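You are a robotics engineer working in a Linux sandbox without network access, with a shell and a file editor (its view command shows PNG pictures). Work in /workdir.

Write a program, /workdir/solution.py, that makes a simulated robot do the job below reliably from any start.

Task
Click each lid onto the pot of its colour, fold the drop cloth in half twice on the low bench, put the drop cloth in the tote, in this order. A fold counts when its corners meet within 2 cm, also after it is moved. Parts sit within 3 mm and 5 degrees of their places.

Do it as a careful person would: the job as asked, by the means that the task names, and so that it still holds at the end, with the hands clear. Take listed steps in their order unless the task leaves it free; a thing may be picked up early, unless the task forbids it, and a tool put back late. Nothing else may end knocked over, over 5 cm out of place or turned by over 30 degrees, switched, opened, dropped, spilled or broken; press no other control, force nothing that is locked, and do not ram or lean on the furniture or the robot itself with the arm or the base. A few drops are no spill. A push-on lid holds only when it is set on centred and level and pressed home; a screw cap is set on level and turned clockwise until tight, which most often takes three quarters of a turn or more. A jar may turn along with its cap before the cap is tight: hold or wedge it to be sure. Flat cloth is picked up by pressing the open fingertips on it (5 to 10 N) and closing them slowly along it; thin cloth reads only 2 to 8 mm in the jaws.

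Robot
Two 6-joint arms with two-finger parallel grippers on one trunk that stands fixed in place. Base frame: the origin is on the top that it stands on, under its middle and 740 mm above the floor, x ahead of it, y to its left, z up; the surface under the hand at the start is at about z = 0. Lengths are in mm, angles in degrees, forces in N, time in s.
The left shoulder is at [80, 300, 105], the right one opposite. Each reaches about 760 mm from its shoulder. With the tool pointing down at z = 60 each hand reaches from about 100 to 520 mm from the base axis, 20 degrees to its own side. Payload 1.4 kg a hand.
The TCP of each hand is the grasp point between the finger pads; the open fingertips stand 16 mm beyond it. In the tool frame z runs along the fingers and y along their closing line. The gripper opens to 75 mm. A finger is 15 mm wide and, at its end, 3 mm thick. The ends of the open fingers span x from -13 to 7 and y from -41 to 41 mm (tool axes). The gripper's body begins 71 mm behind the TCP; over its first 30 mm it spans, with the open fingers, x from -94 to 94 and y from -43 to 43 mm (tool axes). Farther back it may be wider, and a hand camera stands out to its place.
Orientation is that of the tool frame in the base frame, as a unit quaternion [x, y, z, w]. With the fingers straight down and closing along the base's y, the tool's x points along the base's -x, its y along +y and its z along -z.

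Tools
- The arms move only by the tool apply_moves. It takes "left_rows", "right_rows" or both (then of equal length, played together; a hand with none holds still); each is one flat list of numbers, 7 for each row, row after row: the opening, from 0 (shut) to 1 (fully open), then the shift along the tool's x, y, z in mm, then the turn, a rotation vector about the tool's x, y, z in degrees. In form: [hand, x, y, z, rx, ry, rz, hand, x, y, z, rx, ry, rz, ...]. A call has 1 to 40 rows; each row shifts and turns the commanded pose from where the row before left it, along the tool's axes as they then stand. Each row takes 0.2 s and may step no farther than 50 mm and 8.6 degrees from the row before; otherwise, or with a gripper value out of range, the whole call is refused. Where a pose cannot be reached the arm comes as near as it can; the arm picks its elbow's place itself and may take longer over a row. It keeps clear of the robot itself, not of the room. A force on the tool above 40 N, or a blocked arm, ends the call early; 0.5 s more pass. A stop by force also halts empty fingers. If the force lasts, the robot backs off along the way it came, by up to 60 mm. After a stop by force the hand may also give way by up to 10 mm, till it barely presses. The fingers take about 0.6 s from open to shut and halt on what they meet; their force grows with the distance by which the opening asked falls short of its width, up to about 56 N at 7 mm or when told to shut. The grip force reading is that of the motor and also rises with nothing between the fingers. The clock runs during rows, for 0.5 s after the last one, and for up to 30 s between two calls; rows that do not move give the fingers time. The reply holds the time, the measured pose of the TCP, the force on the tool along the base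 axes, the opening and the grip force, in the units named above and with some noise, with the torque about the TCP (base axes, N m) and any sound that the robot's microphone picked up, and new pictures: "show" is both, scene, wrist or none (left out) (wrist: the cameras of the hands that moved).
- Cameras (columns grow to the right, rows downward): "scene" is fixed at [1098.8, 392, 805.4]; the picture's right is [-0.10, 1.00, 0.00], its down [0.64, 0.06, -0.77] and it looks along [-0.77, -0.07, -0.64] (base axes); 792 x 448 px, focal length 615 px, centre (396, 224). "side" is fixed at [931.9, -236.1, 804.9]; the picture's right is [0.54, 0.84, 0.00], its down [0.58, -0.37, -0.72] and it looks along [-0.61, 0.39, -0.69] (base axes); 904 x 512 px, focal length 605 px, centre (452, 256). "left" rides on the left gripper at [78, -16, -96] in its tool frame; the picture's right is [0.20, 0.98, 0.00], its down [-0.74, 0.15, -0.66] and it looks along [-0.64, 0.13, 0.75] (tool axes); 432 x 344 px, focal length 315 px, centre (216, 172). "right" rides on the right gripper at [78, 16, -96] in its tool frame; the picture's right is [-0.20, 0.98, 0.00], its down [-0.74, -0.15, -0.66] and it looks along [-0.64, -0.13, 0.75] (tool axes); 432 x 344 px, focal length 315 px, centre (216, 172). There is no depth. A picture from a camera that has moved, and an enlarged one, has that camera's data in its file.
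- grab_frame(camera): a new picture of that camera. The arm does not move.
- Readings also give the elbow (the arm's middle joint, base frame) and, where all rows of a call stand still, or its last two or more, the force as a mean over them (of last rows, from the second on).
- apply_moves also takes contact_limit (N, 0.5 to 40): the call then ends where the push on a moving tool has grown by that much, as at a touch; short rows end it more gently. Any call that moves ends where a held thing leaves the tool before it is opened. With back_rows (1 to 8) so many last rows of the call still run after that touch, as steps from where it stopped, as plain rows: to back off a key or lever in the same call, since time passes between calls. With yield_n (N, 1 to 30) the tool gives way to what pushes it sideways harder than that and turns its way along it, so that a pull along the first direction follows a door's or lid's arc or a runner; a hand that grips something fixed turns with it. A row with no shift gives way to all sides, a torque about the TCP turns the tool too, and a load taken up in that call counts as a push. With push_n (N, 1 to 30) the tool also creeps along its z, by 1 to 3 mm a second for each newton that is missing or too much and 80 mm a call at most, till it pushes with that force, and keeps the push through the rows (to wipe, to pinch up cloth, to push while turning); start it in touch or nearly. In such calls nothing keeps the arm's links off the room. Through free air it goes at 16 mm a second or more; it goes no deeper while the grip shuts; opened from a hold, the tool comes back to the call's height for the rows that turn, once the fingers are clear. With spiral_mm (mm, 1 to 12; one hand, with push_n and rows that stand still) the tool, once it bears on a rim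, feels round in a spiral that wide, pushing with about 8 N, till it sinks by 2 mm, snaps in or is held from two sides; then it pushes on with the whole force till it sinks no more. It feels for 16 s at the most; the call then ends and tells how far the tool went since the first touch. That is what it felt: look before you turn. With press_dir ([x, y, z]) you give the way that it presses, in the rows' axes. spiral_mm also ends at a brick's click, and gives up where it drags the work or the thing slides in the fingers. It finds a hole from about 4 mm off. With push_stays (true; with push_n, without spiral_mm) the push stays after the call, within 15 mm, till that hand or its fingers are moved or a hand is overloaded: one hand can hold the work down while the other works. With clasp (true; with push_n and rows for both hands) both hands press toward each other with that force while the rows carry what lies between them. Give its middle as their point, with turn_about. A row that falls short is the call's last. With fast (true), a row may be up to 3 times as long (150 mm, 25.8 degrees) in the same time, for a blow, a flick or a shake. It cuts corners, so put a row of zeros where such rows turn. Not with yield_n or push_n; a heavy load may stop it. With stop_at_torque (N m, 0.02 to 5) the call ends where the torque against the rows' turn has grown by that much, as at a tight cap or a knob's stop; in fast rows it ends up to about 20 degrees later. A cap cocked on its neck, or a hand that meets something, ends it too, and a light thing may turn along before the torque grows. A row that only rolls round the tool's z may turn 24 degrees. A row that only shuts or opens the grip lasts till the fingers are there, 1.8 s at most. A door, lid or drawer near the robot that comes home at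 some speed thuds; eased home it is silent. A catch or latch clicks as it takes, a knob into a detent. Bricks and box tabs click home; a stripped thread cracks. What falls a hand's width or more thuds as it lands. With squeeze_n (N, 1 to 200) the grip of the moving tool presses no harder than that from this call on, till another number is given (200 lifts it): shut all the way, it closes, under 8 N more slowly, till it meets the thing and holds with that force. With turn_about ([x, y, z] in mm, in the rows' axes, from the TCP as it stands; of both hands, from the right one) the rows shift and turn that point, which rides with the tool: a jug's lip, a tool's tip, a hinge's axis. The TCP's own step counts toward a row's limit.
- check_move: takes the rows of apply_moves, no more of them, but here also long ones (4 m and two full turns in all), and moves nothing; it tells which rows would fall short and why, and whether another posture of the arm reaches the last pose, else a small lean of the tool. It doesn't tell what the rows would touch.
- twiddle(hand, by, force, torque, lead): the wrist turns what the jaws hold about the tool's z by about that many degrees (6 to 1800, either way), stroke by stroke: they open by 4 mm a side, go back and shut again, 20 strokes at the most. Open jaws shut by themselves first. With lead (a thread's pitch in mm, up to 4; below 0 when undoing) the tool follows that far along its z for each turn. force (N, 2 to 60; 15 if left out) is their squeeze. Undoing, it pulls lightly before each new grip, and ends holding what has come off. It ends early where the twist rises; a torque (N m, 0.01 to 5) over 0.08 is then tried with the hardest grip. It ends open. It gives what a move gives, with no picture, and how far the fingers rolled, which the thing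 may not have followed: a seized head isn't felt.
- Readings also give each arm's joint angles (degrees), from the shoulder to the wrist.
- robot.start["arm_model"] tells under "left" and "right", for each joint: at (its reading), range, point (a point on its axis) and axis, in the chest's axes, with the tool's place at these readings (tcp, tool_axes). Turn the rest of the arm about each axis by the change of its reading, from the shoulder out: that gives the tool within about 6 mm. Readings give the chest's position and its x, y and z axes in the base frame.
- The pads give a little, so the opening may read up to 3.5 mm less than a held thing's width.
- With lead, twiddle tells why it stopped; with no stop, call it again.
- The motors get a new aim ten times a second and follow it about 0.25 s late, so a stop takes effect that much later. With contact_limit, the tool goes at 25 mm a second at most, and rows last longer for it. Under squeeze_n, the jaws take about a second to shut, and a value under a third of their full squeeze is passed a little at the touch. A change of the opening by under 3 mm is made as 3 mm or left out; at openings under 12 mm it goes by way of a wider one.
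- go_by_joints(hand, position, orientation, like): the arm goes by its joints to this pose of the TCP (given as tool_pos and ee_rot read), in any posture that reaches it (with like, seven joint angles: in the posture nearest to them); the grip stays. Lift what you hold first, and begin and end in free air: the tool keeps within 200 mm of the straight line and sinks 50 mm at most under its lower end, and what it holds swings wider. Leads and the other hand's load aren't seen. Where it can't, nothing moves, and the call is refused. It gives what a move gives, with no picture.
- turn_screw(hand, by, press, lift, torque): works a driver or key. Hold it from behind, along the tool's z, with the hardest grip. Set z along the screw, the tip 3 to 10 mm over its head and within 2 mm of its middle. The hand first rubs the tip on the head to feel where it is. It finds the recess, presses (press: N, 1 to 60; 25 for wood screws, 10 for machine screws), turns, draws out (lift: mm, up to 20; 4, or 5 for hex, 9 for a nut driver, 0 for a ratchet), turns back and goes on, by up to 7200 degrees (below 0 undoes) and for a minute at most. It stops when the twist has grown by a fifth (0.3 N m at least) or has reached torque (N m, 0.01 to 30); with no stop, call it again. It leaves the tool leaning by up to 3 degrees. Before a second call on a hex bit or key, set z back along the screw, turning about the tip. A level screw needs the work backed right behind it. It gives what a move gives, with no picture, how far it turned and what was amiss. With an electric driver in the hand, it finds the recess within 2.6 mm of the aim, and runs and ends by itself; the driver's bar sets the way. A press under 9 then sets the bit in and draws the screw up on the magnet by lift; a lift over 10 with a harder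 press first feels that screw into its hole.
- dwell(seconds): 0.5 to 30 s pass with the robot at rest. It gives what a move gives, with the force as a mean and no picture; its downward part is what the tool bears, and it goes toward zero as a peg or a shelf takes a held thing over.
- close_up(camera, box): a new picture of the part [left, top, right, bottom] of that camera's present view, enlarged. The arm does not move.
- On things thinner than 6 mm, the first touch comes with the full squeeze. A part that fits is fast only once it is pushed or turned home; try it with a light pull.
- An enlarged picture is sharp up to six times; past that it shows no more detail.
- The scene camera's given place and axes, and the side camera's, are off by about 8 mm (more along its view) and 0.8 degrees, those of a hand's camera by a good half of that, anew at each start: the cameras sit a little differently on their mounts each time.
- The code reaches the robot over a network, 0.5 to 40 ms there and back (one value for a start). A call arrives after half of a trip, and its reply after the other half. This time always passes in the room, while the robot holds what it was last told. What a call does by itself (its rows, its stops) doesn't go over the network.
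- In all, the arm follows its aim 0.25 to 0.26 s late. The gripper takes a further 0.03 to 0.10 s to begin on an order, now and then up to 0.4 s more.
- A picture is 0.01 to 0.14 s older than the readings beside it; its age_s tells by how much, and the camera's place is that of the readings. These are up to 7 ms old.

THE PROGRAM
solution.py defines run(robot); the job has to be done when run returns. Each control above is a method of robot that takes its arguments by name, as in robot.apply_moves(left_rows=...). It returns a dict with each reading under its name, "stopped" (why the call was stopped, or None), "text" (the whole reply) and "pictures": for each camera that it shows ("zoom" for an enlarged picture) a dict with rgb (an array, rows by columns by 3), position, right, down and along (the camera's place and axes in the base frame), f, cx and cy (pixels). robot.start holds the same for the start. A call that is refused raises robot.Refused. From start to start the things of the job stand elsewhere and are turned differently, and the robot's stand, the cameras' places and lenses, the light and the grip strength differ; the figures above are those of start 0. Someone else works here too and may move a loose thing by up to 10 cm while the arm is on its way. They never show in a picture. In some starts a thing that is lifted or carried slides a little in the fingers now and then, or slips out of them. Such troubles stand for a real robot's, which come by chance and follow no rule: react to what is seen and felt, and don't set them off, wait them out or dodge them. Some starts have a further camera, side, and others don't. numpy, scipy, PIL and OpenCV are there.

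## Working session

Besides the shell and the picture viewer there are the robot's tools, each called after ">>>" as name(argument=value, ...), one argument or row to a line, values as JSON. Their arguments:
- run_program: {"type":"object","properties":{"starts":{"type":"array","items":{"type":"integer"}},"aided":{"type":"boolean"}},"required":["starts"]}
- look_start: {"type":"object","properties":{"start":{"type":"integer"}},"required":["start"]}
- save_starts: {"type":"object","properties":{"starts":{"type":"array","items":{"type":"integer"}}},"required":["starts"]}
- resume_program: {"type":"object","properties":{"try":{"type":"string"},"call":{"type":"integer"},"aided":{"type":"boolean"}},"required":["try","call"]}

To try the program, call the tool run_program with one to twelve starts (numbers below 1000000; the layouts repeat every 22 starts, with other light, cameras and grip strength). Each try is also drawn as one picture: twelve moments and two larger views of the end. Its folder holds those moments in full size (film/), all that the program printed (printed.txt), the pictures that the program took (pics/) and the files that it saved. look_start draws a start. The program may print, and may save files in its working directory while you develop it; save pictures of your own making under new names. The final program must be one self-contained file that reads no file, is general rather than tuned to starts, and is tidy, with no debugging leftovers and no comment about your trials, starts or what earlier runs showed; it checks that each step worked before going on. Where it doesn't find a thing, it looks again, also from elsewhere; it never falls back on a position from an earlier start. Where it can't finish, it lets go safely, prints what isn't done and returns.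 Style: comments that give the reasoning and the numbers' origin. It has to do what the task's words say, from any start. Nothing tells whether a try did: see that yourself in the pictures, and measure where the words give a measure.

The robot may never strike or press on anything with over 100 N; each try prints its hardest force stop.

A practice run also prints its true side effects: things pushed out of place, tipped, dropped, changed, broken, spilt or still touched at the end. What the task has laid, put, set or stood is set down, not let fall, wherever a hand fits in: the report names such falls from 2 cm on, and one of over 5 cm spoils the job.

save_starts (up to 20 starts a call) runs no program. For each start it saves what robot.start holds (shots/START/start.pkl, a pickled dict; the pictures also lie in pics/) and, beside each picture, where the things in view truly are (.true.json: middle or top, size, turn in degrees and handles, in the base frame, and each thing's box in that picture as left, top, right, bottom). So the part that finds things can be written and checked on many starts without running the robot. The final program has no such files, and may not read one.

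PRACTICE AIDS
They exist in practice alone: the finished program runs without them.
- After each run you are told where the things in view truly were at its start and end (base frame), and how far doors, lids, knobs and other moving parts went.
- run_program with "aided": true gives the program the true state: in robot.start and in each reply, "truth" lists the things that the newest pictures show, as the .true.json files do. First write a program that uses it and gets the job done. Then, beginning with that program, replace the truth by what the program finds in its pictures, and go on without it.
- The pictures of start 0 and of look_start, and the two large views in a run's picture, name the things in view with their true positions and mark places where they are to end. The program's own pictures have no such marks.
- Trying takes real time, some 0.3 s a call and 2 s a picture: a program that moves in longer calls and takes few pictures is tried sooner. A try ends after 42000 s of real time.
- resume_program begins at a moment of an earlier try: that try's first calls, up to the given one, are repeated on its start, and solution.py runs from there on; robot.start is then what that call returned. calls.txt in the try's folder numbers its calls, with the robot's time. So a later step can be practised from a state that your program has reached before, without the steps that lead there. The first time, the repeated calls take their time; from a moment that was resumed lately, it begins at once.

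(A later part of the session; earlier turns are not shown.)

```bash
cd /workdir && cat src/f_hands.py src/g_chart.py
```

```text
# ----------------------------------------------------------------------------
# Handling cloth: where the fingertips go matters, the hand's attitude less
# ----------------------------------------------------------------------------

def posture(arm, tip, wish, seed, rounds=4):
    """Joint angles near the seed that bring the fingertips there, with the tool's axes as
    near to the wish as the joints' ranges let them be."""
    q = seed.copy()
    low, high = arm.ends(9 * DEG)
    high[2] = 45 * DEG  # bent further, the elbow brings the hand too near the arm's foot
    for _ in range(rounds):
        points, axes, tool = arm.chain(q)
        at = points[6] + tool @ TIP
        excess = np.clip(q, low, high) - q
        # Weights in mm per radian: attitude, joint ends, size of the step.
        slopes = np.vstack([np.cross(axes, at - points[:6]).T, 8 * axes.T,
                            np.diag(40.0 * (excess != 0)), 6 * np.eye(6)])
        misfit = np.r_[tip - at, 8 * to_rotvec(wish @ tool.T), 40 * excess, np.zeros(6)]
        step = np.linalg.lstsq(slopes, misfit, rcond=None)[0]
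        q += step / max(1, np.abs(step).max() / (4 * DEG))
    return q


def through(stops, count):
    """So many points on each leg of the way through these stops."""
    return np.vstack([np.linspace(a, b, count + 1)[1:] for a, b in zip(stops, stops[1:])])


def blend(start, end, shares):
    """Tool axes so far on the way from start to end."""
    return start @ from_rotvec(to_rotvec(start.swapaxes(-1, -2) @ end) * np.clip(shares, 0, 1)[:, None])


def yaw_of(tool):
    """The yaw of tool_axes."""
    return heading(tool[..., 1]) - np.pi / 2


def shortfall(value, wanted, least):
    """A cost that grows as a value falls below what is wanted; endless below the least."""
    return np.where(value < least, np.inf, np.maximum(wanted - value, 0))


class Layer:
    """Cloth that lies anywhere on the bench up to this height."""

    def __init__(self, height):
        self.height = height

    def distance(self, points):
        return points[..., 2] - self.height


class Drape:
    """Cloth that hangs from a hand."""

    def __init__(self, tip):
        self.tip = tip

    def distance(self, points):
        return post_distance(points, self.tip, 45, self.tip[2] - 20)


class Hands(LidFitter):
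    # -- planning -------------------------------------------------------------

    def from_front(self, points):
        """How far these places lie from the bench's front edge, 230 mm beyond the board's middle."""
        return self.board_pose[0][0] + 230 - points[..., 0]

    def room(self, points):
        """How far these places lie from all that stands on the bench, and from its front edge."""
        # The board is 310 by 170 mm. What stands on it keeps 15 mm from its edge.
        middle, yaw = self.board_pose
        above, points = points[..., 2] > 25, at_height(points, 0)
        gaps = [box_distance(points, middle, yaw, [155, 85, 999]) + 15 * above,
                self.from_front(points), points[..., 0] + 60, norm(points) - 60]
        gaps += [box_distance(points, at_height(arm.base, 0), 0, [45, 105, 999])
                 for arm in self.arms]
        gaps += [norm(points - at_height(lid.place, 0)) - Lid.RADIUS for lid in self.lids.values()]
        if self.tote:
            gaps.append(box_distance(points, self.tote.place, heading(self.tote.axes[:, 0]),
                                     np.r_[Tote.HALF, 999]))
        return np.min(gaps, 0)

    def room_for_fingers(self, places, tools, opening):
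        return np.minimum(*(self.room(places + side * (opening / 2 + 4) * tools[..., 1])
                            for side in (-1, 1)))

    @staticmethod
    def bulge(arm, tools, way, opening):
        """How far the hand stands out beyond its fingertips in this direction."""
        spheres = arm.hand_bulk(opening)
        return ((unit(way)[..., None, :] @ tools)[..., 0, :] @ (spheres[:, :3] - TIP).T
                + spheres[:, 3]).max(-1)

    def strain_aloft(self, arm, tips):
        """The cost of holding the fingertips at these places (N, 3) in the air."""
        leans = np.arange(0, 121, 12)
        tools = tool_axes(heading(tips - arm.base)[:, None] + 0 * leans, leans * DEG)
        q = arm.for_tip(tips[:, None], tools)
        cost = shortfall(arm.room_in_joints(q) / DEG, 20, 8) / 2 + leans / 60
        q = q[np.arange(len(q)), cost.argmin(1)]
        return (cost.min(1) + shortfall(self.clearance(arm, q, 0), 45, 15) / 10
                + shortfall(norm((tips - arm.base)[:, :2]), 270, 205) / 20)

    def strain_at_bench(self, arm, places, yaws, spread=30, both_ways=False, opening=50,
                        fence=None, alone=False):
        """For each place the cost and the tool axes of the easiest way to touch it, facing
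        within so many degrees of its yaw (or, both ways, of the opposite one). A fence is the
        way from there to where the other hand will be."""
        places, yaws = np.atleast_2d(places), np.atleast_1d(yaws)
        single = len(places) == 1
        off, back, lean = grid(np.arange(-spread, spread + 1, 5 if single else 15),
                               np.arange(1 + both_ways), np.arange(-20, 46, 5 if single else 10))
        tools = tool_axes(yaws[:, None] + (off + 180 * back) * DEG, lean * DEG + 0 * yaws[:, None])
        q = np.array([arm.for_tip(places[:, None] + up * UP, tools) for up in (0, 45)])
        cost = shortfall(arm.room_in_joints(q).min(0) / DEG, 14, 4)
        cost += np.abs(lean - 8) / 8 + np.abs(off) / 5 + 4 * back
        cost += shortfall(self.room_for_fingers(places[:, None], tools, opening), 25, 10) / 3
        if fence is not None:
            fence = np.atleast_2d(fence)[:, None]
            cost += shortfall(norm(fence) / 2 - self.bulge(arm, tools, fence, opening), 32, 20) / 2
        rows, best = np.arange(len(places))[:, None], np.argsort(cost)[:, :150 if single else 5]
        q, cost = q[:, rows, best], cost[rows, best]
        cost += shortfall(self.clearance(arm, q[0], opening, touch=30), 25, 4) / 3
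        if single and not alone:
            cost += shortfall(self.gap_between(arm, q).min(0), 35, 8) / 3
        return cost.min(1), tools[rows[:, 0], best[rows[:, 0], cost.argmin(1)]]

    def plan_touch(self, arm, place, yaw, **options):
        cost, tools = self.strain_at_bench(arm, place, yaw, **options)
        if np.isinf(cost[0]):
            raise Trouble(f"the cloth lies out of the {arm.name} hand's reach")
        return tools[0]

    # -- moving ---------------------------------------------------------------

    def tip_path(self, arm, tips, wish=None):
        """A joint path along these fingertip places. The attitude goes over to a new wish,
        and as the hand rises to fingers that point outward, which reach highest."""
        # The wrist cannot hold the hand up right in front of its own foot.
        out = (tips - arm.base) * [1, 1, 0]
        tips = tips + unit(out) * np.maximum(np.minimum(215, 120 + tips[:, 2] / 2) - norm(out), 0)[:, None]
        old, arm.wish = arm.wish, arm.wish if wish is None else wish
        lows = pose_line((UP, old), (UP, arm.wish), len(tips) + 1)[1][1:]
        # Rolled so, the jaws lie flat in the plane of the hanging cloth.
        roll = -70 * DEG * np.sin(arm.hold.yaw) if arm.hold else 0.0
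        highs = tool_axes(heading(tips - arm.base), 70 * DEG + 0 * tips[:, 2]) @ turn(2, roll)
        axes = blend(lows, highs, (tips[:, 2] - 130) / 380)
        path = [arm.q]
        for tip, wanted in zip(tips, blend(arm.pose[1], axes, np.arange(1, len(tips) + 1) / 20)):
            path.append(posture(arm, tip, wanted, path[-1]))
        place, tool = arm.forward(np.array(path[1:]))
        if norm(place + tool @ TIP - tips).max() > 40:
            raise Trouble(f"the {arm.name} arm cannot reach")

    def carry(self, ways, wishes=None, speed=150.0, rest=0, ease=(2, 3)):
        """Moves these arms' fingertips together through their stops."""
        paths = {arm: self.tip_path(arm, through([arm.tip, *stops], max(4, 48 // len(stops))),
                                    (wishes or {}).get(arm)) for arm, stops in ways.items()}
        arm = next(iter(paths))
        note('carry', {a.name: ways[a][-1] for a in ways}, 'gap', self.gap_between(arm, paths[arm], paths.get(self.other(arm))).min(), 'clear', [int(self.clearance(a, paths[a], touch=60).min()) for a in paths])
        if not self.follow(paths, speed, rest, ease):
            raise Trouble(f"the cloth was not carried through: {self.stop}")

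    def among(self, cloth, move):
        """Makes a free move that also keeps off the cloth."""
        things, self.things = self.things, self.things + cloth
        try:
            return move()
        finally:
            self.things = things

    def look_at(self, arm, target, yaw, cloth, distance=270):
        """A picture of a place from about that far, as steep as can be, facing about this way;
        None if the camera cannot get there."""
        off, lean, far = grid(np.arange(-90, 91, 15), np.arange(-25, 46, 10),
                              np.arange(220, 461, 40))
        tools, mount = tool_axes(yaw + off * DEG, lean * DEG), self.mounts[arm]
        sight = tools @ (mount.ray(mount.size * [0.5, 0.28]) @ mount.tool)
        q = arm.inverse(target - far[:, None] * sight - tools @ mount.mount[0], tools)
        cost = np.abs(off) / 12 + np.abs(far - distance) / 30 + 12 * (1 + sight[:, 2])
        cost += shortfall(arm.room_in_joints(q) / DEG, 12, 4)
        # Pots and tote, 62 mm high, should not stand in the line of sight.
        cost += shortfall(self.room(target + 62 * sight / sight[:, 2:]), 45, -np.inf) / 6

        def go():
            free = np.flatnonzero(self.is_free(arm, q, 20))
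            for k in free[np.argsort(cost[free])][:8]:
                path = self.route(arm, q[k])
                if path is not None and self.follow({arm: path}, 260):
                    return self.hand_shot(arm)
            return None

        return self.among(cloth, go)

    def squeeze_on(self, arm, place, tool, force=7.0):
        """From just above: presses the open fingertips on the cloth and shuts them slowly."""
        self.straight(arm, place + 7 * UP - tool @ TIP, tool, speed=50, rest=1)
        self.settle(arm, place + 6 * UP, 3, 3)
        self.dip(arm, arm.tip[2] - place[2])
        rest = arm.aim
        self.bear(arm, -force * UP, rest)
        note('pressed', arm.tip - place, self.reply[arm.name + '_force'], 'level', np.arcsin(arm.pose[1][2, 1]) / DEG)
        # The press reads 14 N at most. More means that a finger stands on something.
        if self.reply[arm.name + "_force"][2] > 18:
            self.bear(arm, 0 * UP, rest, 2)
            return False
        # Under squeeze_n the jaws shut slowly, and then keep squeezing as the cloth gives.
        # Rows that stand quite still would each wait for the fingers.
        stir = np.outer(np.arange(8) % 2, np.eye(6)[5]) * 0.3 * DEG
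        if not self.send({arm: arm.aim + stir}, {arm: np.zeros(8)}, squeeze_n=50):
            self.bear(arm, -force * UP, rest)
            self.send({arm: [arm.aim] * 2}, squeeze_n=50)
        self.bear(arm, 0 * UP, rest, 2)
        arm.wish = tool
        note('shut', arm.tip - place, arm.opening, arm.squeeze)
        return arm.opening >= 0.6  # empty jaws read 0, a single layer about 1.5 mm


# ----------------------------------------------------------------------------
# Seeing the cloth on the bench
# ----------------------------------------------------------------------------

HEM = 9.0  # a dark stitch line runs this far inside each edge


class Corner:
    """A corner of the cloth's outline; inward is the heading of its bisector."""

    def __init__(self, place, inward):
        self.place, self.inward = at_height(place, 1.0), inward
        self.angle = 90 * DEG
        self.straight = 0.0  # the share of the worse edge that lies on a line
        self.hems = np.zeros(2)  # how dark the stitch lines are, right and left

    def edge(self, side):
        """The way along the right (-1) or left (1) edge, and the way out over it."""
        way = self.inward + side * self.angle / 2
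        return along(way), along(way + side * np.pi / 2)

    @property
    def square(self):
        return abs(self.angle - 90 * DEG) < 14 * DEG and self.straight > 0.6

    @property
    def flat(self):
        """Only a true corner that lies about flat shows the stitch line along both edges."""
        return self.hems.min() > 0.013 and 55 < self.angle / DEG < 117 and self.straight > 0.25

    @property
    def likely(self):
        """Worth a closer look; from afar the stitches are faint."""
        return self.flat or self.square and (self.hems.min() > 0.005 or self.hems.max() > 0.02)

    def __repr__(self):
        return 'Corner(%s in %.0f angle %.0f straight %.2f hems %s)' % (self.place[:2], self.inward / DEG, self.angle / DEG, self.straight, self.hems * 100)


class Chart:
    """A square of the bench as seen from above, drawn from one picture."""

    def __init__(self, shot, centre, half, room, step=1.0, z=1.0):
        self.shot, self.step = shot, step
        count = len(np.arange(-half, half + 1, step))
        self.places = square_round(centre, half, step, z).reshape(count, count, 3)
        # Things up to the pots' and the tote's height may stand in the line of sight.
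        way = shot.place - self.places
        self.seen = shot.sees(self.places)
        for up in (0, 30, 62):
            self.seen &= room(self.places + way * up / way[..., 2:]) > 4
        blur = max(0.6, 0.5 * step / shot.mm_per_pixel(centre))
        rgb = cv2.GaussianBlur(shot.rgb.astype(np.float32), (0, 0), blur)
        red, self.light, blue = (np.log(shot.sample(rgb[..., c], self.places) + 6) for c in range(3))
        # Cloth that faces up is about 0.25 paler than the wood. The weight of red is the one
        # at which the warm sun and its shadows cancel.
        self.pale = blue - 0.75 * red
        self.pale -= self.level_of_wood()
        self.cloth = np.clip((self.pale - 0.05) / 0.12, 0, 1) * self.seen

    def level_of_wood(self):
        """A plane through the commonest low values; sheen and lens shade tilt it."""
        if self.seen.sum() < 200:
            return 0.0
        offsets = (self.places - self.places.mean((0, 1)))[..., :2] / 100
        terms = np.dstack([offsets, np.ones(self.seen.shape)])
        level = np.percentile(self.pale[self.seen], 30)
        for _ in range(5):
            wood = self.seen & (np.abs(self.pale - level) < 0.08)
            a = terms[wood]
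            level = terms @ np.linalg.solve(a.T @ a + np.diag([0.03, 0.03, 1e-6]) * (len(a) + 1),
                                            a.T @ self.pale[wood])
        return level

    def at(self, image, points):
        index = (np.asarray(points) - self.places[0, 0]) / self.step
        return map_coordinates(image, [index[..., 0], index[..., 1]], float, order=1)

    def corner_fits(self, places, headings, length=40):
        """How well right angles at these places, facing these ways, part cloth from wood. An
        edge counts as far as both its sides are in view; 12 mm of it give a fit of 0.7."""
        fits = []
        for way in headings:
            sides = []
            for side in (-1, 1):
                ahead, out = Corner(UP, way).edge(side)
                edge = places[:, None] + np.arange(7, length, 4)[:, None] * ahead
                inner, outer = edge - 3.5 * out, edge + 4 * out
                seen = self.at(self.seen, inner) * self.at(self.seen, outer)
                steps = (self.at(self.cloth, inner) - self.at(self.cloth, outer)) * seen
                beyond = places[:, None] + np.arange(-9, 4, 4)[:, None] * ahead + 4 * out
                sides.append(steps.sum(1) / (seen.sum(1) + 1.2) - 0.3 * self.at(self.cloth, beyond).mean(1))
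            fits.append(np.minimum(*sides))
        return np.array(fits)

    def stack(self, expected, reach):
        """The outline's corner where several layers lie on each other, or None."""
        places = square_round(expected.place, reach, max(1.5, reach / 35), 1.0)
        headings = expected.inward + np.arange(-21, 22, 3) * DEG
        fits = self.corner_fits(places, headings, 56)
        way, k = np.nonzero(fits > fits.max() - 0.06)
        close = norm(places[k] - places[fits.max(0).argmax()]) < 12
        corner = Corner(places[k[close]].mean(0), headings[way[close]].mean())
        note('stack', fits.max(), corner, 'expected', expected.place)
        return corner if fits.max() > 0.5 else None

    def corners(self, near, reach, inward, spread):
        """The corners within reach of a place that face about this way, the best first."""
        rim = cv2.morphologyEx((self.cloth > 0.5).astype(np.uint8), cv2.MORPH_GRADIENT,
                               np.ones((5, 5), np.uint8)) > 0
        rim &= self.seen & (norm((self.places - near)[..., :2]) < reach)
        every = max(1, round(2 / self.step))
        places = self.places[::every, ::every][rim[::every, ::every]]
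        headings = inward + np.arange(-spread, spread + DEG, 8 * DEG)
        fits = self.corner_fits(places, headings)
        found = []
        while fits.size and fits.max() > 0.45 and len(found) < 4:
            way, k = np.unravel_index(fits.argmax(), fits.shape)
            found.append(self.refine(Corner(places[k], headings[way])))
            fits[:, norm(places - places[k]) < 22] = 0
        return sorted(found, key=lambda c: (c.flat, c.square), reverse=True)

    def refine(self, corner):
        """Lays the corner's two edges on the steepest steps from cloth to wood."""
        lengths = np.arange(5, 46, 1.5)
        for reach in (6, 3):
            steps = np.arange(-reach - 2, reach + 2.1, 0.5)
            lines, shares = [], []
            for side in (-1, 1):
                ahead, out = corner.edge(side)
                points = corner.place + lengths[:, None, None] * ahead + steps[:, None] * out
                pale = self.at(self.pale, points)
                drop = pale[:, :-6] - pale[:, 6:]
                found = steps[3:-3][drop.argmax(1)]
                seen = self.at(self.seen, points).min(1) > 0.9
                sharp = seen & (drop.max(1) > 0.06)
                weights, line = sharp.astype(float), np.zeros(2)
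                terms = np.c_[np.ones(len(lengths)), lengths / 25]
                for _ in range(4):
                    weighted = terms.T * weights
                    line = np.linalg.solve(weighted @ terms + 0.02 * np.eye(2), weighted @ found)
                    weights = sharp / (1 + (found - terms @ line) ** 2)
                shares.append((weights > 0.35).sum() / max(seen.sum(), 14))
                lines.append((corner.place + line[0] * out, unit(ahead + line[1] / 25 * out)))
            (a, right), (b, left) = lines
            shift = np.linalg.solve(np.c_[right[:2], -left[:2]], (b - a)[:2])[0]
            corner.place, corner.inward = a + shift * right, heading(right + left)
            corner.angle, corner.straight = np.arccos(right @ left), min(shares)
        corner.hems = np.array([self.stitches(corner, side) for side in (-1, 1)])
        return corner

    def stitches(self, corner, side):
        """How much darker than its two sides the best wavy line just inside an edge is."""
        ahead, out = corner.edge(side)
        points = (corner.place + np.arange(13, 47, 1.5)[:, None, None] * ahead
                  - (HEM + np.arange(-5, 6.1, 0.5))[:, None] * out)
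        apart = max(2.0, 2.2 * self.shot.mm_per_pixel(corner.place)) * out
        middle, *sides = (self.at(self.light, points + k * apart) for k in (0, -1, 1))
        seen = self.at(self.seen, points).min(1) > 0.9
        # Clipped, so that a short, dark crease does not pass for a line.
        sums = np.zeros(points.shape[1])
        for darkness in np.clip(np.minimum(*sides) - middle, -0.02, 0.03)[seen]:
            sums = darkness + maximum_filter1d(sums, 3)
        return sums.max() / max(seen.sum(), 12)

    def top_corner(self, corner, reach=45):
        """Where layers lie on each other at this corner: the place of the top one's corner, or
        None. Its stitch lines make the innermost dark angle."""
        apart = max(2.0, 2.2 * self.shot.mm_per_pixel(corner.place))
        apexes = square_round(corner.place + HEM * np.sqrt(2) * along(corner.inward), reach, 1.0, 1.0)
        headings = corner.inward + np.arange(-18, 19, 3) * DEG
        fits = []
        for way in headings:
            sides = []
            for side in (-1, 1):
                ahead, out = Corner(corner.place, way).edge(side)
                middle, *flanks = (self.at(self.light, self.places + k * apart * out) for k in (0, -1, 1))
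                darkness = (np.minimum(*flanks) - middle) * self.seen
                line = apexes[:, None] + np.arange(2, 34, 2.0)[:, None] * ahead
                sides.append(np.percentile(self.at(darkness, line), 30, axis=1))
            fits.append(np.minimum(*sides))
        fits = np.array(fits)
        way, k = np.nonzero(fits > max(0.012, 0.4 * fits.max()))
        if not len(k):
            return None
        inner = apexes[k] @ along(corner.inward)
        best = np.where(inner > inner.max() - 4, fits[way, k], 0).argmax()
        note('top', fits.max() * 100, fits[way[best], k[best]] * 100, (headings[way[best]] - corner.inward) / DEG)
        return apexes[k[best]] - HEM * np.sqrt(2) * along(headings[way[best]])

    def disc(self, radius):
        return cv2.getStructuringElement(cv2.MORPH_ELLIPSE, (2 * round(radius / self.step) + 1,) * 2)

    def silhouette(self):
        """Where crumpled cloth hides the wood, and where that can be told. Its shaded sides
        are not pale, but sharp edges enclose them. The wood's grain runs along y."""
        smooth = cv2.GaussianBlur(self.pale, (0, 0), 1.5 / self.step)
        slope_x, slope_y = np.gradient(smooth, self.step)
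        slope = np.hypot(0.5 * slope_x, slope_y)
        sure = cv2.erode(self.seen.astype(np.uint8), self.disc(5)) > 0
        grain = np.median(slope[sure]) if sure.any() else 0
        mask = sure & ((slope > max(0.012, 5 * grain)) | (smooth > 0.13))
        mask = cv2.morphologyEx(mask.astype(np.uint8), cv2.MORPH_CLOSE, self.disc(6))
        mask = cv2.erode(binary_fill_holes(mask).astype(np.uint8), self.disc(2))
        return cv2.morphologyEx(mask, cv2.MORPH_OPEN, self.disc(4)), sure


def cloth_places(charts):
    """The largest patch that most of these charts show as cloth. What stands high above the
    bench falls on other places in each view, and is voted out."""
    masks, sure = np.array([chart.silhouette() for chart in charts]).swapaxes(0, 1)
    cloth = (masks & sure).sum(0) > 0.6 * sure.sum(0)
    labels = cv2.connectedComponents(cv2.dilate(cloth.astype(np.uint8), charts[0].disc(8)))[1]
    largest = np.bincount(labels[cloth], minlength=1).argmax()
    return charts[0].places[cloth & (labels == largest)]
```

```bash
cd /workdir && cat src/h_spread.py
```

```text
# ----------------------------------------------------------------------------
# Spreading the crumpled cloth: getting the two corners of a short edge in hand
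# ----------------------------------------------------------------------------

LENGTH, WIDTH = 500.0, 350.0  # the cloth's sides
LONG, SHORT = LENGTH - 20, WIDTH - 20  # what is left of them between two pinches
DIAGONAL = np.hypot(LONG, SHORT)
# A hanging corner tucks itself under unless it is dragged from its first touch: the hands go
# 1.6 times as far ahead as they sink. These are the ends of their way: ahead of where the corner
# comes to lie, and up from where it just touches the bench.
FLAP_WAY = ((-100, 32), (125, -108))
GENTLY = (3, 6)  # easing out over a whole swing of the cloth leaves it hanging still
ALOFT = 540.0  # held this high, a long edge hangs clear of the pots
# How a hand may face where only the hold matters.
ANY_SCOOP, ANY_NIP = {"spread": 45, "both_ways": True}, {"spread": 25, "both_ways": True}


class Pinch:
    """A way to pinch a corner. The middle of the open fingertips comes down at inset along its
    bisector; let go, the corner comes to lie at held from them."""

    def __init__(self, inset, opening, held, yaw=0.0, tilt=0.0):
        self.inset, self.opening, self.held, self.yaw, self.tilt = inset, opening, held, yaw, tilt

    def place(self, corner):
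        return corner.place + self.inset * along(corner.inward)


def scoop(inset, yaw=0.0):
    """The fingertips stand on the bench to both sides of the corner. That gets all that lies
    there, but can crush a single corner for good."""
    return Pinch(inset, 2 * inset + 17, inset, yaw)


def nip(layers, side):
    """One fingertip stands on the cloth, 32 mm in and higher by its thickness; the other pushes
    the corner up to it. That brings the layers' corners together, and they drop flat again."""
    return Pinch(11.5, 41, 24, side * 90 * DEG, layers * 2 * DEG)


class Hold:
    """How a hand has pinched a corner, relative to the corner's bisector. A pinch cannot turn
    over, so only one of the corner's edges can run to the other hand without a twist. The hold
    is fit if that one is known to be the short edge."""

    def __init__(self, arm, corner, pinch):
        self.neat, self.fit = corner.flat, False
        self.inset = np.array([pinch.held, (arm.tip - corner.place) @ along(corner.inward + np.pi / 2), 0])
        self.yaw = wrap(yaw_of(arm.pose[1]) - corner.inward)
        self.setbacks = 0


class Frames:
    """Places on the bench with a way ahead; across runs from the far arm's side to the near
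    arm's. Indexing picks some of them."""

    def __init__(self, origin, yaw, side):
        self.origin, self.yaw, self.side = origin, yaw, side

    def __getitem__(self, index):
        return Frames(self.origin[index], self.yaw[index], self.side)

    def __call__(self, ahead, across=0.0, up=0.0):
        ahead, across, up = (np.asarray(length)[..., None] for length in (ahead, across, up))
        return (self.origin + ahead * along(self.yaw)
                + across * self.side * along(self.yaw + np.pi / 2) + up * UP)

    def measure(self, place):
        """How far ahead and across a place lies."""
        return ((place - self.origin) @ turn(2, self.yaw))[:2] * [1, self.side]


def cheapest(frames, *stages):
    """The frame with the least sum of three costs. Each stage thins out the field for the
    next, dearer one."""
    total = np.zeros(len(frames.yaw))
    for stage, most in zip(stages, (None, 1000, 1)):
        total = total + stage(frames)
        best = np.argsort(total)[:np.isfinite(total).sum()][:most]
        if not len(best):
            raise Trouble("the arms find no room for the cloth")
        frames, total = frames[best], total[best]
    note('frame', frames.origin[0], frames.yaw[0] / DEG, 'cost', total[0])
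    return frames[0]


def outermost(places, way):
    """The tip of a patch of cloth in this direction, taken as a corner."""
    tip = places[(places @ way).argmax()]
    near = places[norm(places - tip) < 35]
    return Corner(tip, heading(unit(near.mean(0) - tip) - 0.4 * way))


class Spreader(Hands):
    # The cloth is worked on between board and tote. The arm next to that place is called the
    # near one; the far one only just gets there.
    @cached_property
    def middle(self):
        return at_height((self.board + self.tote.place) / 2, 0)

    @cached_property
    def near(self):
        return min(self.arms, key=lambda arm: norm(arm.base - self.middle))

    @property
    def far(self):
        return self.other(self.near)

    def look_for_tote(self):
        """Looks where the tote was seen, or else over the whole bench."""
        for anew in (not self.tote, True):
            around = densest(self.fixed_shots(), ("blue",), 90) if anew else self.tote.place
            self.among([Layer(100)], lambda: self.park(square_round(around, 150, 100, 30)))
            if self.find_tote(around):
                return
        raise Trouble("the tote is not in sight")

    def frames(self, yaws, step=20.0):
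        x, y, yaw = grid(np.arange(130, 620, step), self.middle[1] + np.arange(-400, 401, step),
                         yaws * DEG)
        return Frames(np.c_[x, y, 0 * x], yaw, self.near.side)

    def chart(self, shot, centre, half=150, step=1.25):
        keep(self, shot)
        return Chart(shot, at_height(centre, 0), half, self.room, step)

    def drapes(self, height):
        return [Layer(height)] + [Drape(arm.tip) for arm in self.arms if arm.hold]

    # -- taking hold and letting go -------------------------------------------

    def approach(self, arm, corner, pinch, **options):
        """Brings the open fingers over a corner. Gives their attitude and the close view."""
        place = pinch.place(corner)
        tool = self.plan_touch(arm, place, corner.inward + pinch.yaw, opening=pinch.opening, **options)
        self.set_jaws({arm: pinch.opening}, 2)
        hover = place + 42 * tool[:, 2] / tool[2, 2]  # back along the fingers, the corner stays in view
        self.among(self.drapes(35), lambda: self.travel(arm, arm.for_tip(hover, tool)))
        return tool, self.chart(self.hand_shot(arm), corner.place, 80, 0.75)

    def close_on(self, arm, corner, pinch, tool):
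        note('pinch', arm.name, corner, 'yaw', yaw_of(tool) / DEG, 'lean', np.arccos(-tool[2, 2]) / DEG)
        place = pinch.place(corner)
        tool = from_rotvec(np.cross(along(corner.inward), UP) * pinch.tilt) @ tool
        if self.room_for_fingers(place, tool, arm.opening) > 8 and self.squeeze_on(arm, place, tool):
            arm.hold = Hold(arm, corner, pinch)
        else:
            self.let_go([arm])
        return arm.hold is not None

    def take_end(self, arm, end):
        """Pinches an end of the cloth, whatever its shape; after a miss, farther in."""
        if end.flat and self.try_corner(arm, end):
            return
        for deeper in (0, 25):
            tool, chart = self.approach(arm, end, scoop(20), **ANY_SCOOP)
            seen = self.find_end(chart, end.place, end.inward, 30)
            if seen and (seen.flat or not end.flat):
                end = seen
            if deeper:
                end = Corner(end.place + deeper * along(end.inward), end.inward)
            if self.close_on(arm, end, scoop(20), tool):
                return
        raise Trouble("the fingers missed the cloth")

    def try_corner(self, arm, corner):
        """Nips a corner if it looks right from close by too. Gives it, or None."""
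        pinch = nip(1, self.near.side * (1 if arm is self.near else -1))
        for _ in range(2):
            try:
                tool, chart = self.approach(arm, corner, pinch, **ANY_NIP)
            except Trouble as trouble:
                note('no approach', corner, trouble)
                return None
            corners = chart.corners(corner.place, 30, corner.inward, 32 * DEG)
            note('close', corners)
            close = next((c for c in corners if c.flat or c.square and corner.flat), None)
            close = close or corner.flat and chart.stack(corner, 25)
            if not close:
                return None
            corner = close
            if self.close_on(arm, corner, pinch, tool):
                arm.hold.neat = True
                return corner
        return None

    def take_corner(self, arm, places, wanted=None):
        """Looks at these places in turn, and pinches the first flat corner that is wanted, or
        else another."""
        def candidates():
            others = []
            for place in places:
                self.set_jaws({arm: JAW})
                shot = self.look_at(arm, place, heading(place - arm.base), self.drapes(70), 300)
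                corners = self.chart(shot, place, 180).corners(place, 160, 0, np.pi) if shot else []
                note('corners', arm.name, place, corners)
                for corner in corners:
                    if corner.likely and (not wanted or wanted(corner)):
                        yield corner
                    elif corner.likely:
                        others.append(corner)
            yield from sorted(others, key=lambda corner: not corner.flat)

        tried = []
        for corner in candidates():
            if all(norm(corner.place - old.place) > 25 or corner.flat > old.flat for old in tried):
                tried.append(corner)
                taken = self.try_corner(arm, corner)
                if taken:
                    return taken
        return None

    def let_go(self, arms, height=110):
        self.set_jaws({arm: 45 for arm in arms})
        for arm in arms:
            arm.hold, arm.dropped = None, arm.tip
        self.carry({arm: [arm.tip + 15 * UP, at_height(arm.tip, max(arm.tip[2] + 20, height))]
                    for arm in arms}, speed=120)

    def put_down(self, arm):
        """Lowers what this hand holds onto free bench, and lets go."""
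        other = self.other(arm)
        if not other.hold:
            self.among(self.drapes(100), lambda: self.park(at_height(arm.tip, 0)[None], [other]))
        places = self.frames(np.zeros(1)).origin
        cost = (norm(places - at_height(arm.tip, 0)) / 40
                + shortfall(self.room(places), 60 + arm.tip[2] / 4, 20) / 8)
        for up in (50, min(arm.tip[2], 450)):
            cost += self.strain_aloft(arm, places + up * UP)
        if other.hold:
            cost += shortfall(norm((places - other.tip)[:, :2]), 280, 0) / 10
        for _ in range(3):
            place = places[cost.argmin()]
            cost += 20 * (norm(places - place) < 80)
            if arm.opening < 0.4 or arm.tip[2] < 70 and self.room(arm.tip) > 0:
                break
            with suppress(Trouble):
                self.carry({arm: [at_height(place, arm.tip[2]), place + 50 * UP]})
        with suppress(Trouble):
            self.let_go([arm])

    def regroup(self):
        """After a setback the better hold, if it is a true corner, gets one more attempt."""
        for arm in self.arms:
            if arm.opening < 0.4:
                arm.hold = None
        holders = [arm for arm in (self.near, self.far) if arm.hold]
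        for arm in sorted(holders, key=lambda arm: (arm.hold.fit, arm.hold.neat)):
            arm.hold.setbacks += 1
            if self.other(arm).hold or not arm.hold.neat or arm.hold.setbacks > 2:
                self.put_down(arm)

    # -- the cloth as it lies ---------------------------------------------------

    def find_cloth(self):
        """The places on the bench that the cloth covers."""
        field = square_round(self.middle, 300, 60, 0)
        self.among([Layer(100)], lambda: self.park(field[self.room(field) > 0]))
        shots = self.fixed_shots(box_corners(self.middle + 30 * UP, [300, 400, 30]))
        places = cloth_places([self.chart(shot, self.middle, 440, 3) for shot in shots])
        centre = places.mean(0) if len(places) > 200 else self.middle
        radial = heading(centre - self.near.base)
        self.set_jaws({self.near: JAW})
        shots += [self.look_at(self.near, centre, radial + off * DEG, [Layer(100)], 460)
                  for off in (-60, 60)]
        return cloth_places([self.chart(shot, centre, 340, 2.5) for shot in shots if shot])

    def ends_for(self, arm, places):
        """The ends of this patch of cloth that the hand can take, the best first, with their
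        costs. A thin end that sticks out is likely a single layer close to a corner."""
        centre, options = places.mean(0), []
        for way in RING[::2]:
            end = outermost(places, way)
            place = end.place + 20 * along(end.inward)
            # Behind the heap an end may be only its top; the end last held has led nowhere.
            cost = ((norm(places - end.place) < 70).sum() / 40 - norm(end.place - centre) / 20
                    + 3 * way @ unit(centre - arm.base) + shortfall(self.room(place), 40, 15)
                    + shortfall(norm(end.place - arm.dropped), 130, 0) / 3
                    + self.strain_at_bench(arm, place, end.inward, opening=60, **ANY_SCOOP)[0][0] / 4)
            options.append((cost, end))
        ends = []
        for cost, end in sorted(options, key=lambda option: option[0]):
            if cost < np.inf and all(norm(end.place - other.place) > 110 for _, other in ends):
                ends.append((cost, end))
        return ends

    def take_any_end(self):
        """A hand takes a flat corner, or else some end; the near hand if it can."""
        places = self.find_cloth()
        if len(places) < 400:
            raise Trouble("the cloth is not in sight")
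        for arm in sorted(self.arms, key=lambda arm: norm(arm.base - places.mean(0)) - 60 * (arm is self.near)):
            ends = [end for _, end in self.ends_for(arm, places)]
            if ends:
                self.among([Layer(100)], lambda: self.park(places[::200], [self.other(arm)]))
            if self.take_corner(arm, [end.place for end in ends[:4]]):
                return
            for end in ends[:3]:
                with suppress(Trouble):
                    return self.take_end(arm, self.look_for_end(arm, end, 40) or end)
        raise Trouble("no end of the cloth is to be had")

    def find_end(self, chart, near, inward, reach):
        """The cloth's end that points against this heading: a flat corner, or just its tip."""
        places = cloth_places([chart])
        places = places[norm(places - near) < reach + 35]
        if len(places) * chart.step ** 2 < 300:
            return None
        tip = outermost(places, -along(inward))
        flat = [c for c in chart.corners(tip.place, 100, inward, 96 * DEG) if c.flat]
        return min(flat, key=lambda corner: norm(corner.place - tip.place), default=tip)

    def look_for_end(self, arm, expected, reach):
        """Follows the cloth's end with the camera, till it is in the middle of the view."""
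        self.set_jaws({arm: JAW})
        end, place = None, expected.place
        for _ in range(3):
            shot = self.look_at(arm, place, expected.inward, self.drapes(60), 300)
            end = shot and self.find_end(self.chart(shot, place, 190), place, expected.inward, reach)
            if not end or norm(end.place - place) < 50 or norm(end.place - expected.place) > 150:
                break
            place = end.place
        return end

    # -- the tail: the lowest point of hanging cloth is at or near a corner -----

    def plan_tail(self, holder, taker, length):
        def lying(f):
            return sum(shortfall(self.room(f(ahead)), 80, least) for ahead, least
                       in ((-60, 10), (0, 45), (150, -20))) / 10

        def holding(f):
            return (self.strain_aloft(holder, f(-70, 0, length + 20))
                    + self.strain_aloft(holder, f(240, 0, length - 190))
                    + np.abs(wrap(f.yaw - heading(f(0) - taker.base))) / (15 * DEG)
                    + shortfall(-norm(f(0) - at_height(taker.base, 0)), -480, -580) / 10)

        def taking(f):
            return sum(self.strain_at_bench(taker, f(ahead), f.yaw)[0] for ahead in (-30, 60)) / 2

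        return cheapest(self.frames(np.arange(-90, 91, 15)), lying, holding, taking)

    def take_tail(self, holder):
        """Hangs the cloth from one hand and drags its tail onto the bench for the other. Gives
        about how much cloth is between them."""
        taker = self.other(holder)
        length = DIAGONAL - 40 if holder.hold.neat else 480 if holder.opening < 3.3 else 380
        for _ in range(3):
            frame = self.plan_tail(holder, taker, length)
            self.among(self.drapes(100), lambda: self.park(frame(0)[None], [taker]))
            self.carry({holder: [holder.tip + 50 * UP, frame(-70, 0, min(length + 100, 570))]}, speed=220)
            self.shake(np.cross(UP, unit(at_height(holder.tip - holder.base, 0))))
            self.carry({holder: [frame(-70, 0, length + 20)]}, rest=8)
            self.carry({holder: [frame(90, 0, length - 75), frame(240, 0, length - 190)]}, speed=130)
            end = self.look_for_end(taker, Corner(frame(0), frame.yaw), 150)
            # A tail that has not touched the bench shows beyond the hand, or not at all.
            ahead = (end.place - frame(0)) @ along(frame.yaw) if end else 170
            length = np.clip(length - min(ahead, 170), 280, DIAGONAL)
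            note('tail', frame(0), end, 'ahead', ahead, 'length', length)
            if ahead < 110:
                with suppress(Trouble):
                    self.take_end(taker, end)
                    return length
        raise Trouble("the cloth's tail is not to be had")

    # -- two hands ------------------------------------------------------------

    def stretch(self, least):
        """Takes the hands apart in the air till the cloth holds them back, and shakes it out.
        Gives their distance."""
        far, near = self.far, self.near
        # Between the arms, and ahead enough for both to be at ease.
        frame = Frames(np.array([380, near.side * (250 - least) / 3, ALOFT]), 0.0, near.side)
        goals = {far: frame(0), near: frame(0, least)}
        self.carry({arm: [arm.tip + 45 * UP * (arm.tip[2] < 400), goal] for arm, goal in goals.items()},
                   {arm: tool_axes(heading(goal - arm.base)) for arm, goal in goals.items()},
                   speed=200, rest=1)
        self.shake(along(0.0))
        span = norm(near.tip - far.tip)
        while span < DIAGONAL:
            self.carry({near: [near.tip + frame(0, 24) - frame(0)]}, speed=90, rest=1)
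            gain, span = norm(near.tip - far.tip) - span, norm(near.tip - far.tip)
            if gain < 13:
                break
        self.carry({near: [near.tip + frame(0, -50) - frame(0)]})
        self.shake(along(0.0))
        return span

    def shake(self, way):
        """Swings the cloth to and fro near its own pace of about once a second. That throws
        off a flap that hangs over the held edge."""
        beats, aims = np.array([1, 0, -1, 0] * 3 + [0] * 4), {}
        for arm in (arm for arm in self.arms if arm.hold):
            strokes = {0: np.zeros(6)}
            for beat in (1, -1):
                q = arm.q
                for reach in np.arange(1, 6) * 22:
                    farther = posture(arm, arm.tip + beat * reach * way, arm.pose[1], q)
                    if np.abs(farther - arm.q).max() > 28 * DEG or not self.is_free(arm, farther)[0]:
                        break
                    q = farther
                strokes[beat] = q - arm.q
            aims[arm] = [arm.aim + strokes[beat] for beat in beats]
            note('shake', arm.name, [int(norm(arm.forward(arm.q + strokes[b])[0] - arm.pose[0])) for b in (1, -1)])
        self.send(aims, fast=True)
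        if any(arm.opening < 0.4 for arm in aims):
            raise Trouble("the cloth has slipped out")

    def plan_flap(self, taker, holds, inward):
        """The origin is where the corner comes to lie; inward is its bisector in the frame."""
        def lying(f):
            clear = sum(shortfall(self.room(f(*at)), wanted, least) for at, wanted, least in (
                ((-90, 0), 40, 5), ((0, 0), 90, 45), ((80, -70), 40, -10), ((80, 70), 40, -10)))
            # Where it hangs at first, the cloth has to keep off the trunk and the arms' feet.
            line = np.linspace(*(across for across, _ in holds.values()), 3)
            return (clear + sum(shortfall(f(FLAP_WAY[0][0], at)[:, 0], 190, 110)
                                + shortfall(self.from_front(f(200, at)), 50, -np.inf) / 4 for at in line)) / 8

        def holding(f):
            return sum(self.strain_aloft(arm, f(ahead, across, max(up + rise, 50)))
                       for arm, (across, up) in holds.items() for ahead, rise in FLAP_WAY
                       ) + shortfall(-norm(f(0) - at_height(taker.base, 0)), -460, -580) / 12

        def taking(f):
            return sum(self.strain_at_bench(taker, f(*at), f.yaw + f.side * inward + np.pi / 2, 15, True, 41)[0]
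                       for at in ((-30, 0), (45, 40), (45, -40))) / 3

        return cheapest(self.frames(np.arange(-40, 41, 10)), lying, holding, taking)

    def way_to_rest(self, arm, frame, across):
        """Lays the hand's end of the cloth down beyond the flap, if need be on pots or tote."""
        ahead, share, up = grid(np.arange(120, 301, 20), [1, 0.85, 0.7, 0.55], [50, 105, 140])
        places = frame(ahead, share * across, up)
        cost = (self.strain_aloft(arm, places) + up / 30 + 10 * (1 - share)
                + np.abs(ahead - 110 - 0.5 * arm.tip[2]) / 25
                + shortfall(self.from_front(places), 60, -np.inf) / 8
                + np.where(up < 100, shortfall(self.room(places), 60, 30) / 8, 0))
        place = places[cost.argmin()]
        return [at_height(place, max(place[2], min(arm.tip[2], 105))), place]

    def regrip(self, taker, holds, inward, wanted):
        """Drags a hanging corner onto the bench, where it lies flat; one hand lets go and takes
        it. holds: how far across and up from that corner each hand is."""
        frame = self.plan_flap(taker, holds, inward)
        (back, high), (ahead, low) = FLAP_WAY
        above = np.clip(ALOFT - max(up for _, up in holds.values()), high, high + 50)
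        self.carry({arm: [frame(back, across, up + above)] for arm, (across, up) in holds.items()},
                   speed=200, rest=2, ease=GENTLY)
        see(self, 'hang')
        self.carry({arm: [frame(back + 1, across, up + high), frame(ahead, across, max(up + low, 50))]
                    for arm, (across, up) in holds.items()}, speed=170)
        self.carry({arm: self.way_to_rest(arm, frame, across) for arm, (across, _) in holds.items()
                    if arm is taker or arm.tip[2] > 230})
        see(self, 'flaps')
        self.let_go([taker])
        toward = np.sign(holds[taker][0] - holds[self.other(taker)][0])
        places = [frame(-25), frame(80, -70 * toward), frame(0, 110 * toward), frame(-90, -50 * toward),
                  frame(60, 210 * toward)]
        corner = self.take_corner(taker, places, lambda corner: wanted(corner, frame))
        if not corner:
            raise Trouble("no corner of the cloth lies flat")
        note('landed', (corner.place - frame(0)) @ turn(2, frame.yaw), wanted(corner, frame))
        return wanted(corner, frame)

    def take_flap(self, taker, span, edge):
        """One hand takes the corner that a short edge joins to the other hand's. That edge hangs
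        at right angles to a held long edge, else at the angle that the span leaves it. Raising
        the taker lifts the other corners off the bench, and brings the far hand nearer."""
        keeper, way = self.other(taker), 1 if taker is self.near else -1
        if edge and span < LONG + 10:
            angle, tilt, length = 90 * DEG, 20 * DEG, SHORT - 11
        else:
            angle = np.arccos(np.clip(SHORT / (span + 30), SHORT / DIAGONAL, 0.77))
            tilt, length = (8 if taker is self.near else 20) * DEG, SHORT - 25  # a round ridge
        holds = {keeper: length * np.array([-way * np.cos(angle - tilt), np.sin(angle - tilt)])}
        holds[taker] = holds[keeper] + max(span - 25, 230) * np.array([way * np.cos(tilt), np.sin(tilt)])
        self.regrip(taker, holds, way * (angle - tilt - 45 * DEG), lambda corner, frame: (
            norm(corner.place - taker.dropped) > 110 and norm(corner.place - keeper.tip) < SHORT + 25))

    def take_lower_corner(self, taker, span):
        """A fit hand changes to the corner at the end of its long edge. Laid down, that one shows
        its other face, so the new hold is fit as well, and diagonal to the other hand's."""
        way, fit = 1 if taker is self.far else -1, taker.hold.fit
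        holds = {taker: (0, LONG - 11), self.other(taker): (way * max(span - 15, 230), LONG - 11)}
        meant = self.regrip(taker, holds, way * 45 * DEG,
                            lambda corner, frame: norm(corner.place - frame(20)) < 130)
        taker.hold.fit = fit and meant

    def take_short_edge(self):
        """From the cloth as it lies or is held to its hanging untwisted by a short edge. A hand
        that takes a short edge's other end is fit by that; the hand that waits is not changed."""
        far, near = self.far, self.near
        if not (far.hold or near.hold):
            self.take_any_end()
            see(self, 'end')
        least, fresh = 250, None
        if not (far.hold and near.hold):
            least = np.clip(self.take_tail(near if near.hold else far) - 130, 230, 450)
            see(self, 'tail %d' % least)
        for _ in range(7):
            span = self.stretch(least)
            short = span < SHORT + 50
            if short and fresh:
                fresh.hold.fit = True
            see(self, 'span %d' % span)
            fit = [arm for arm in (near, far) if arm.hold.fit]
            if short and len(fit) == 2:
                return
            if short:
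                self.take_lower_corner(fit[0] if fit else near, span)
                fresh = None
            else:
                edge, fresh = fresh is not None, far if near.hold.fit else near
                self.take_flap(fresh, span, edge)
            least = np.clip(norm(near.tip - far.tip) - 50, 250, 420)
        raise Trouble("the cloth does not open out")
```

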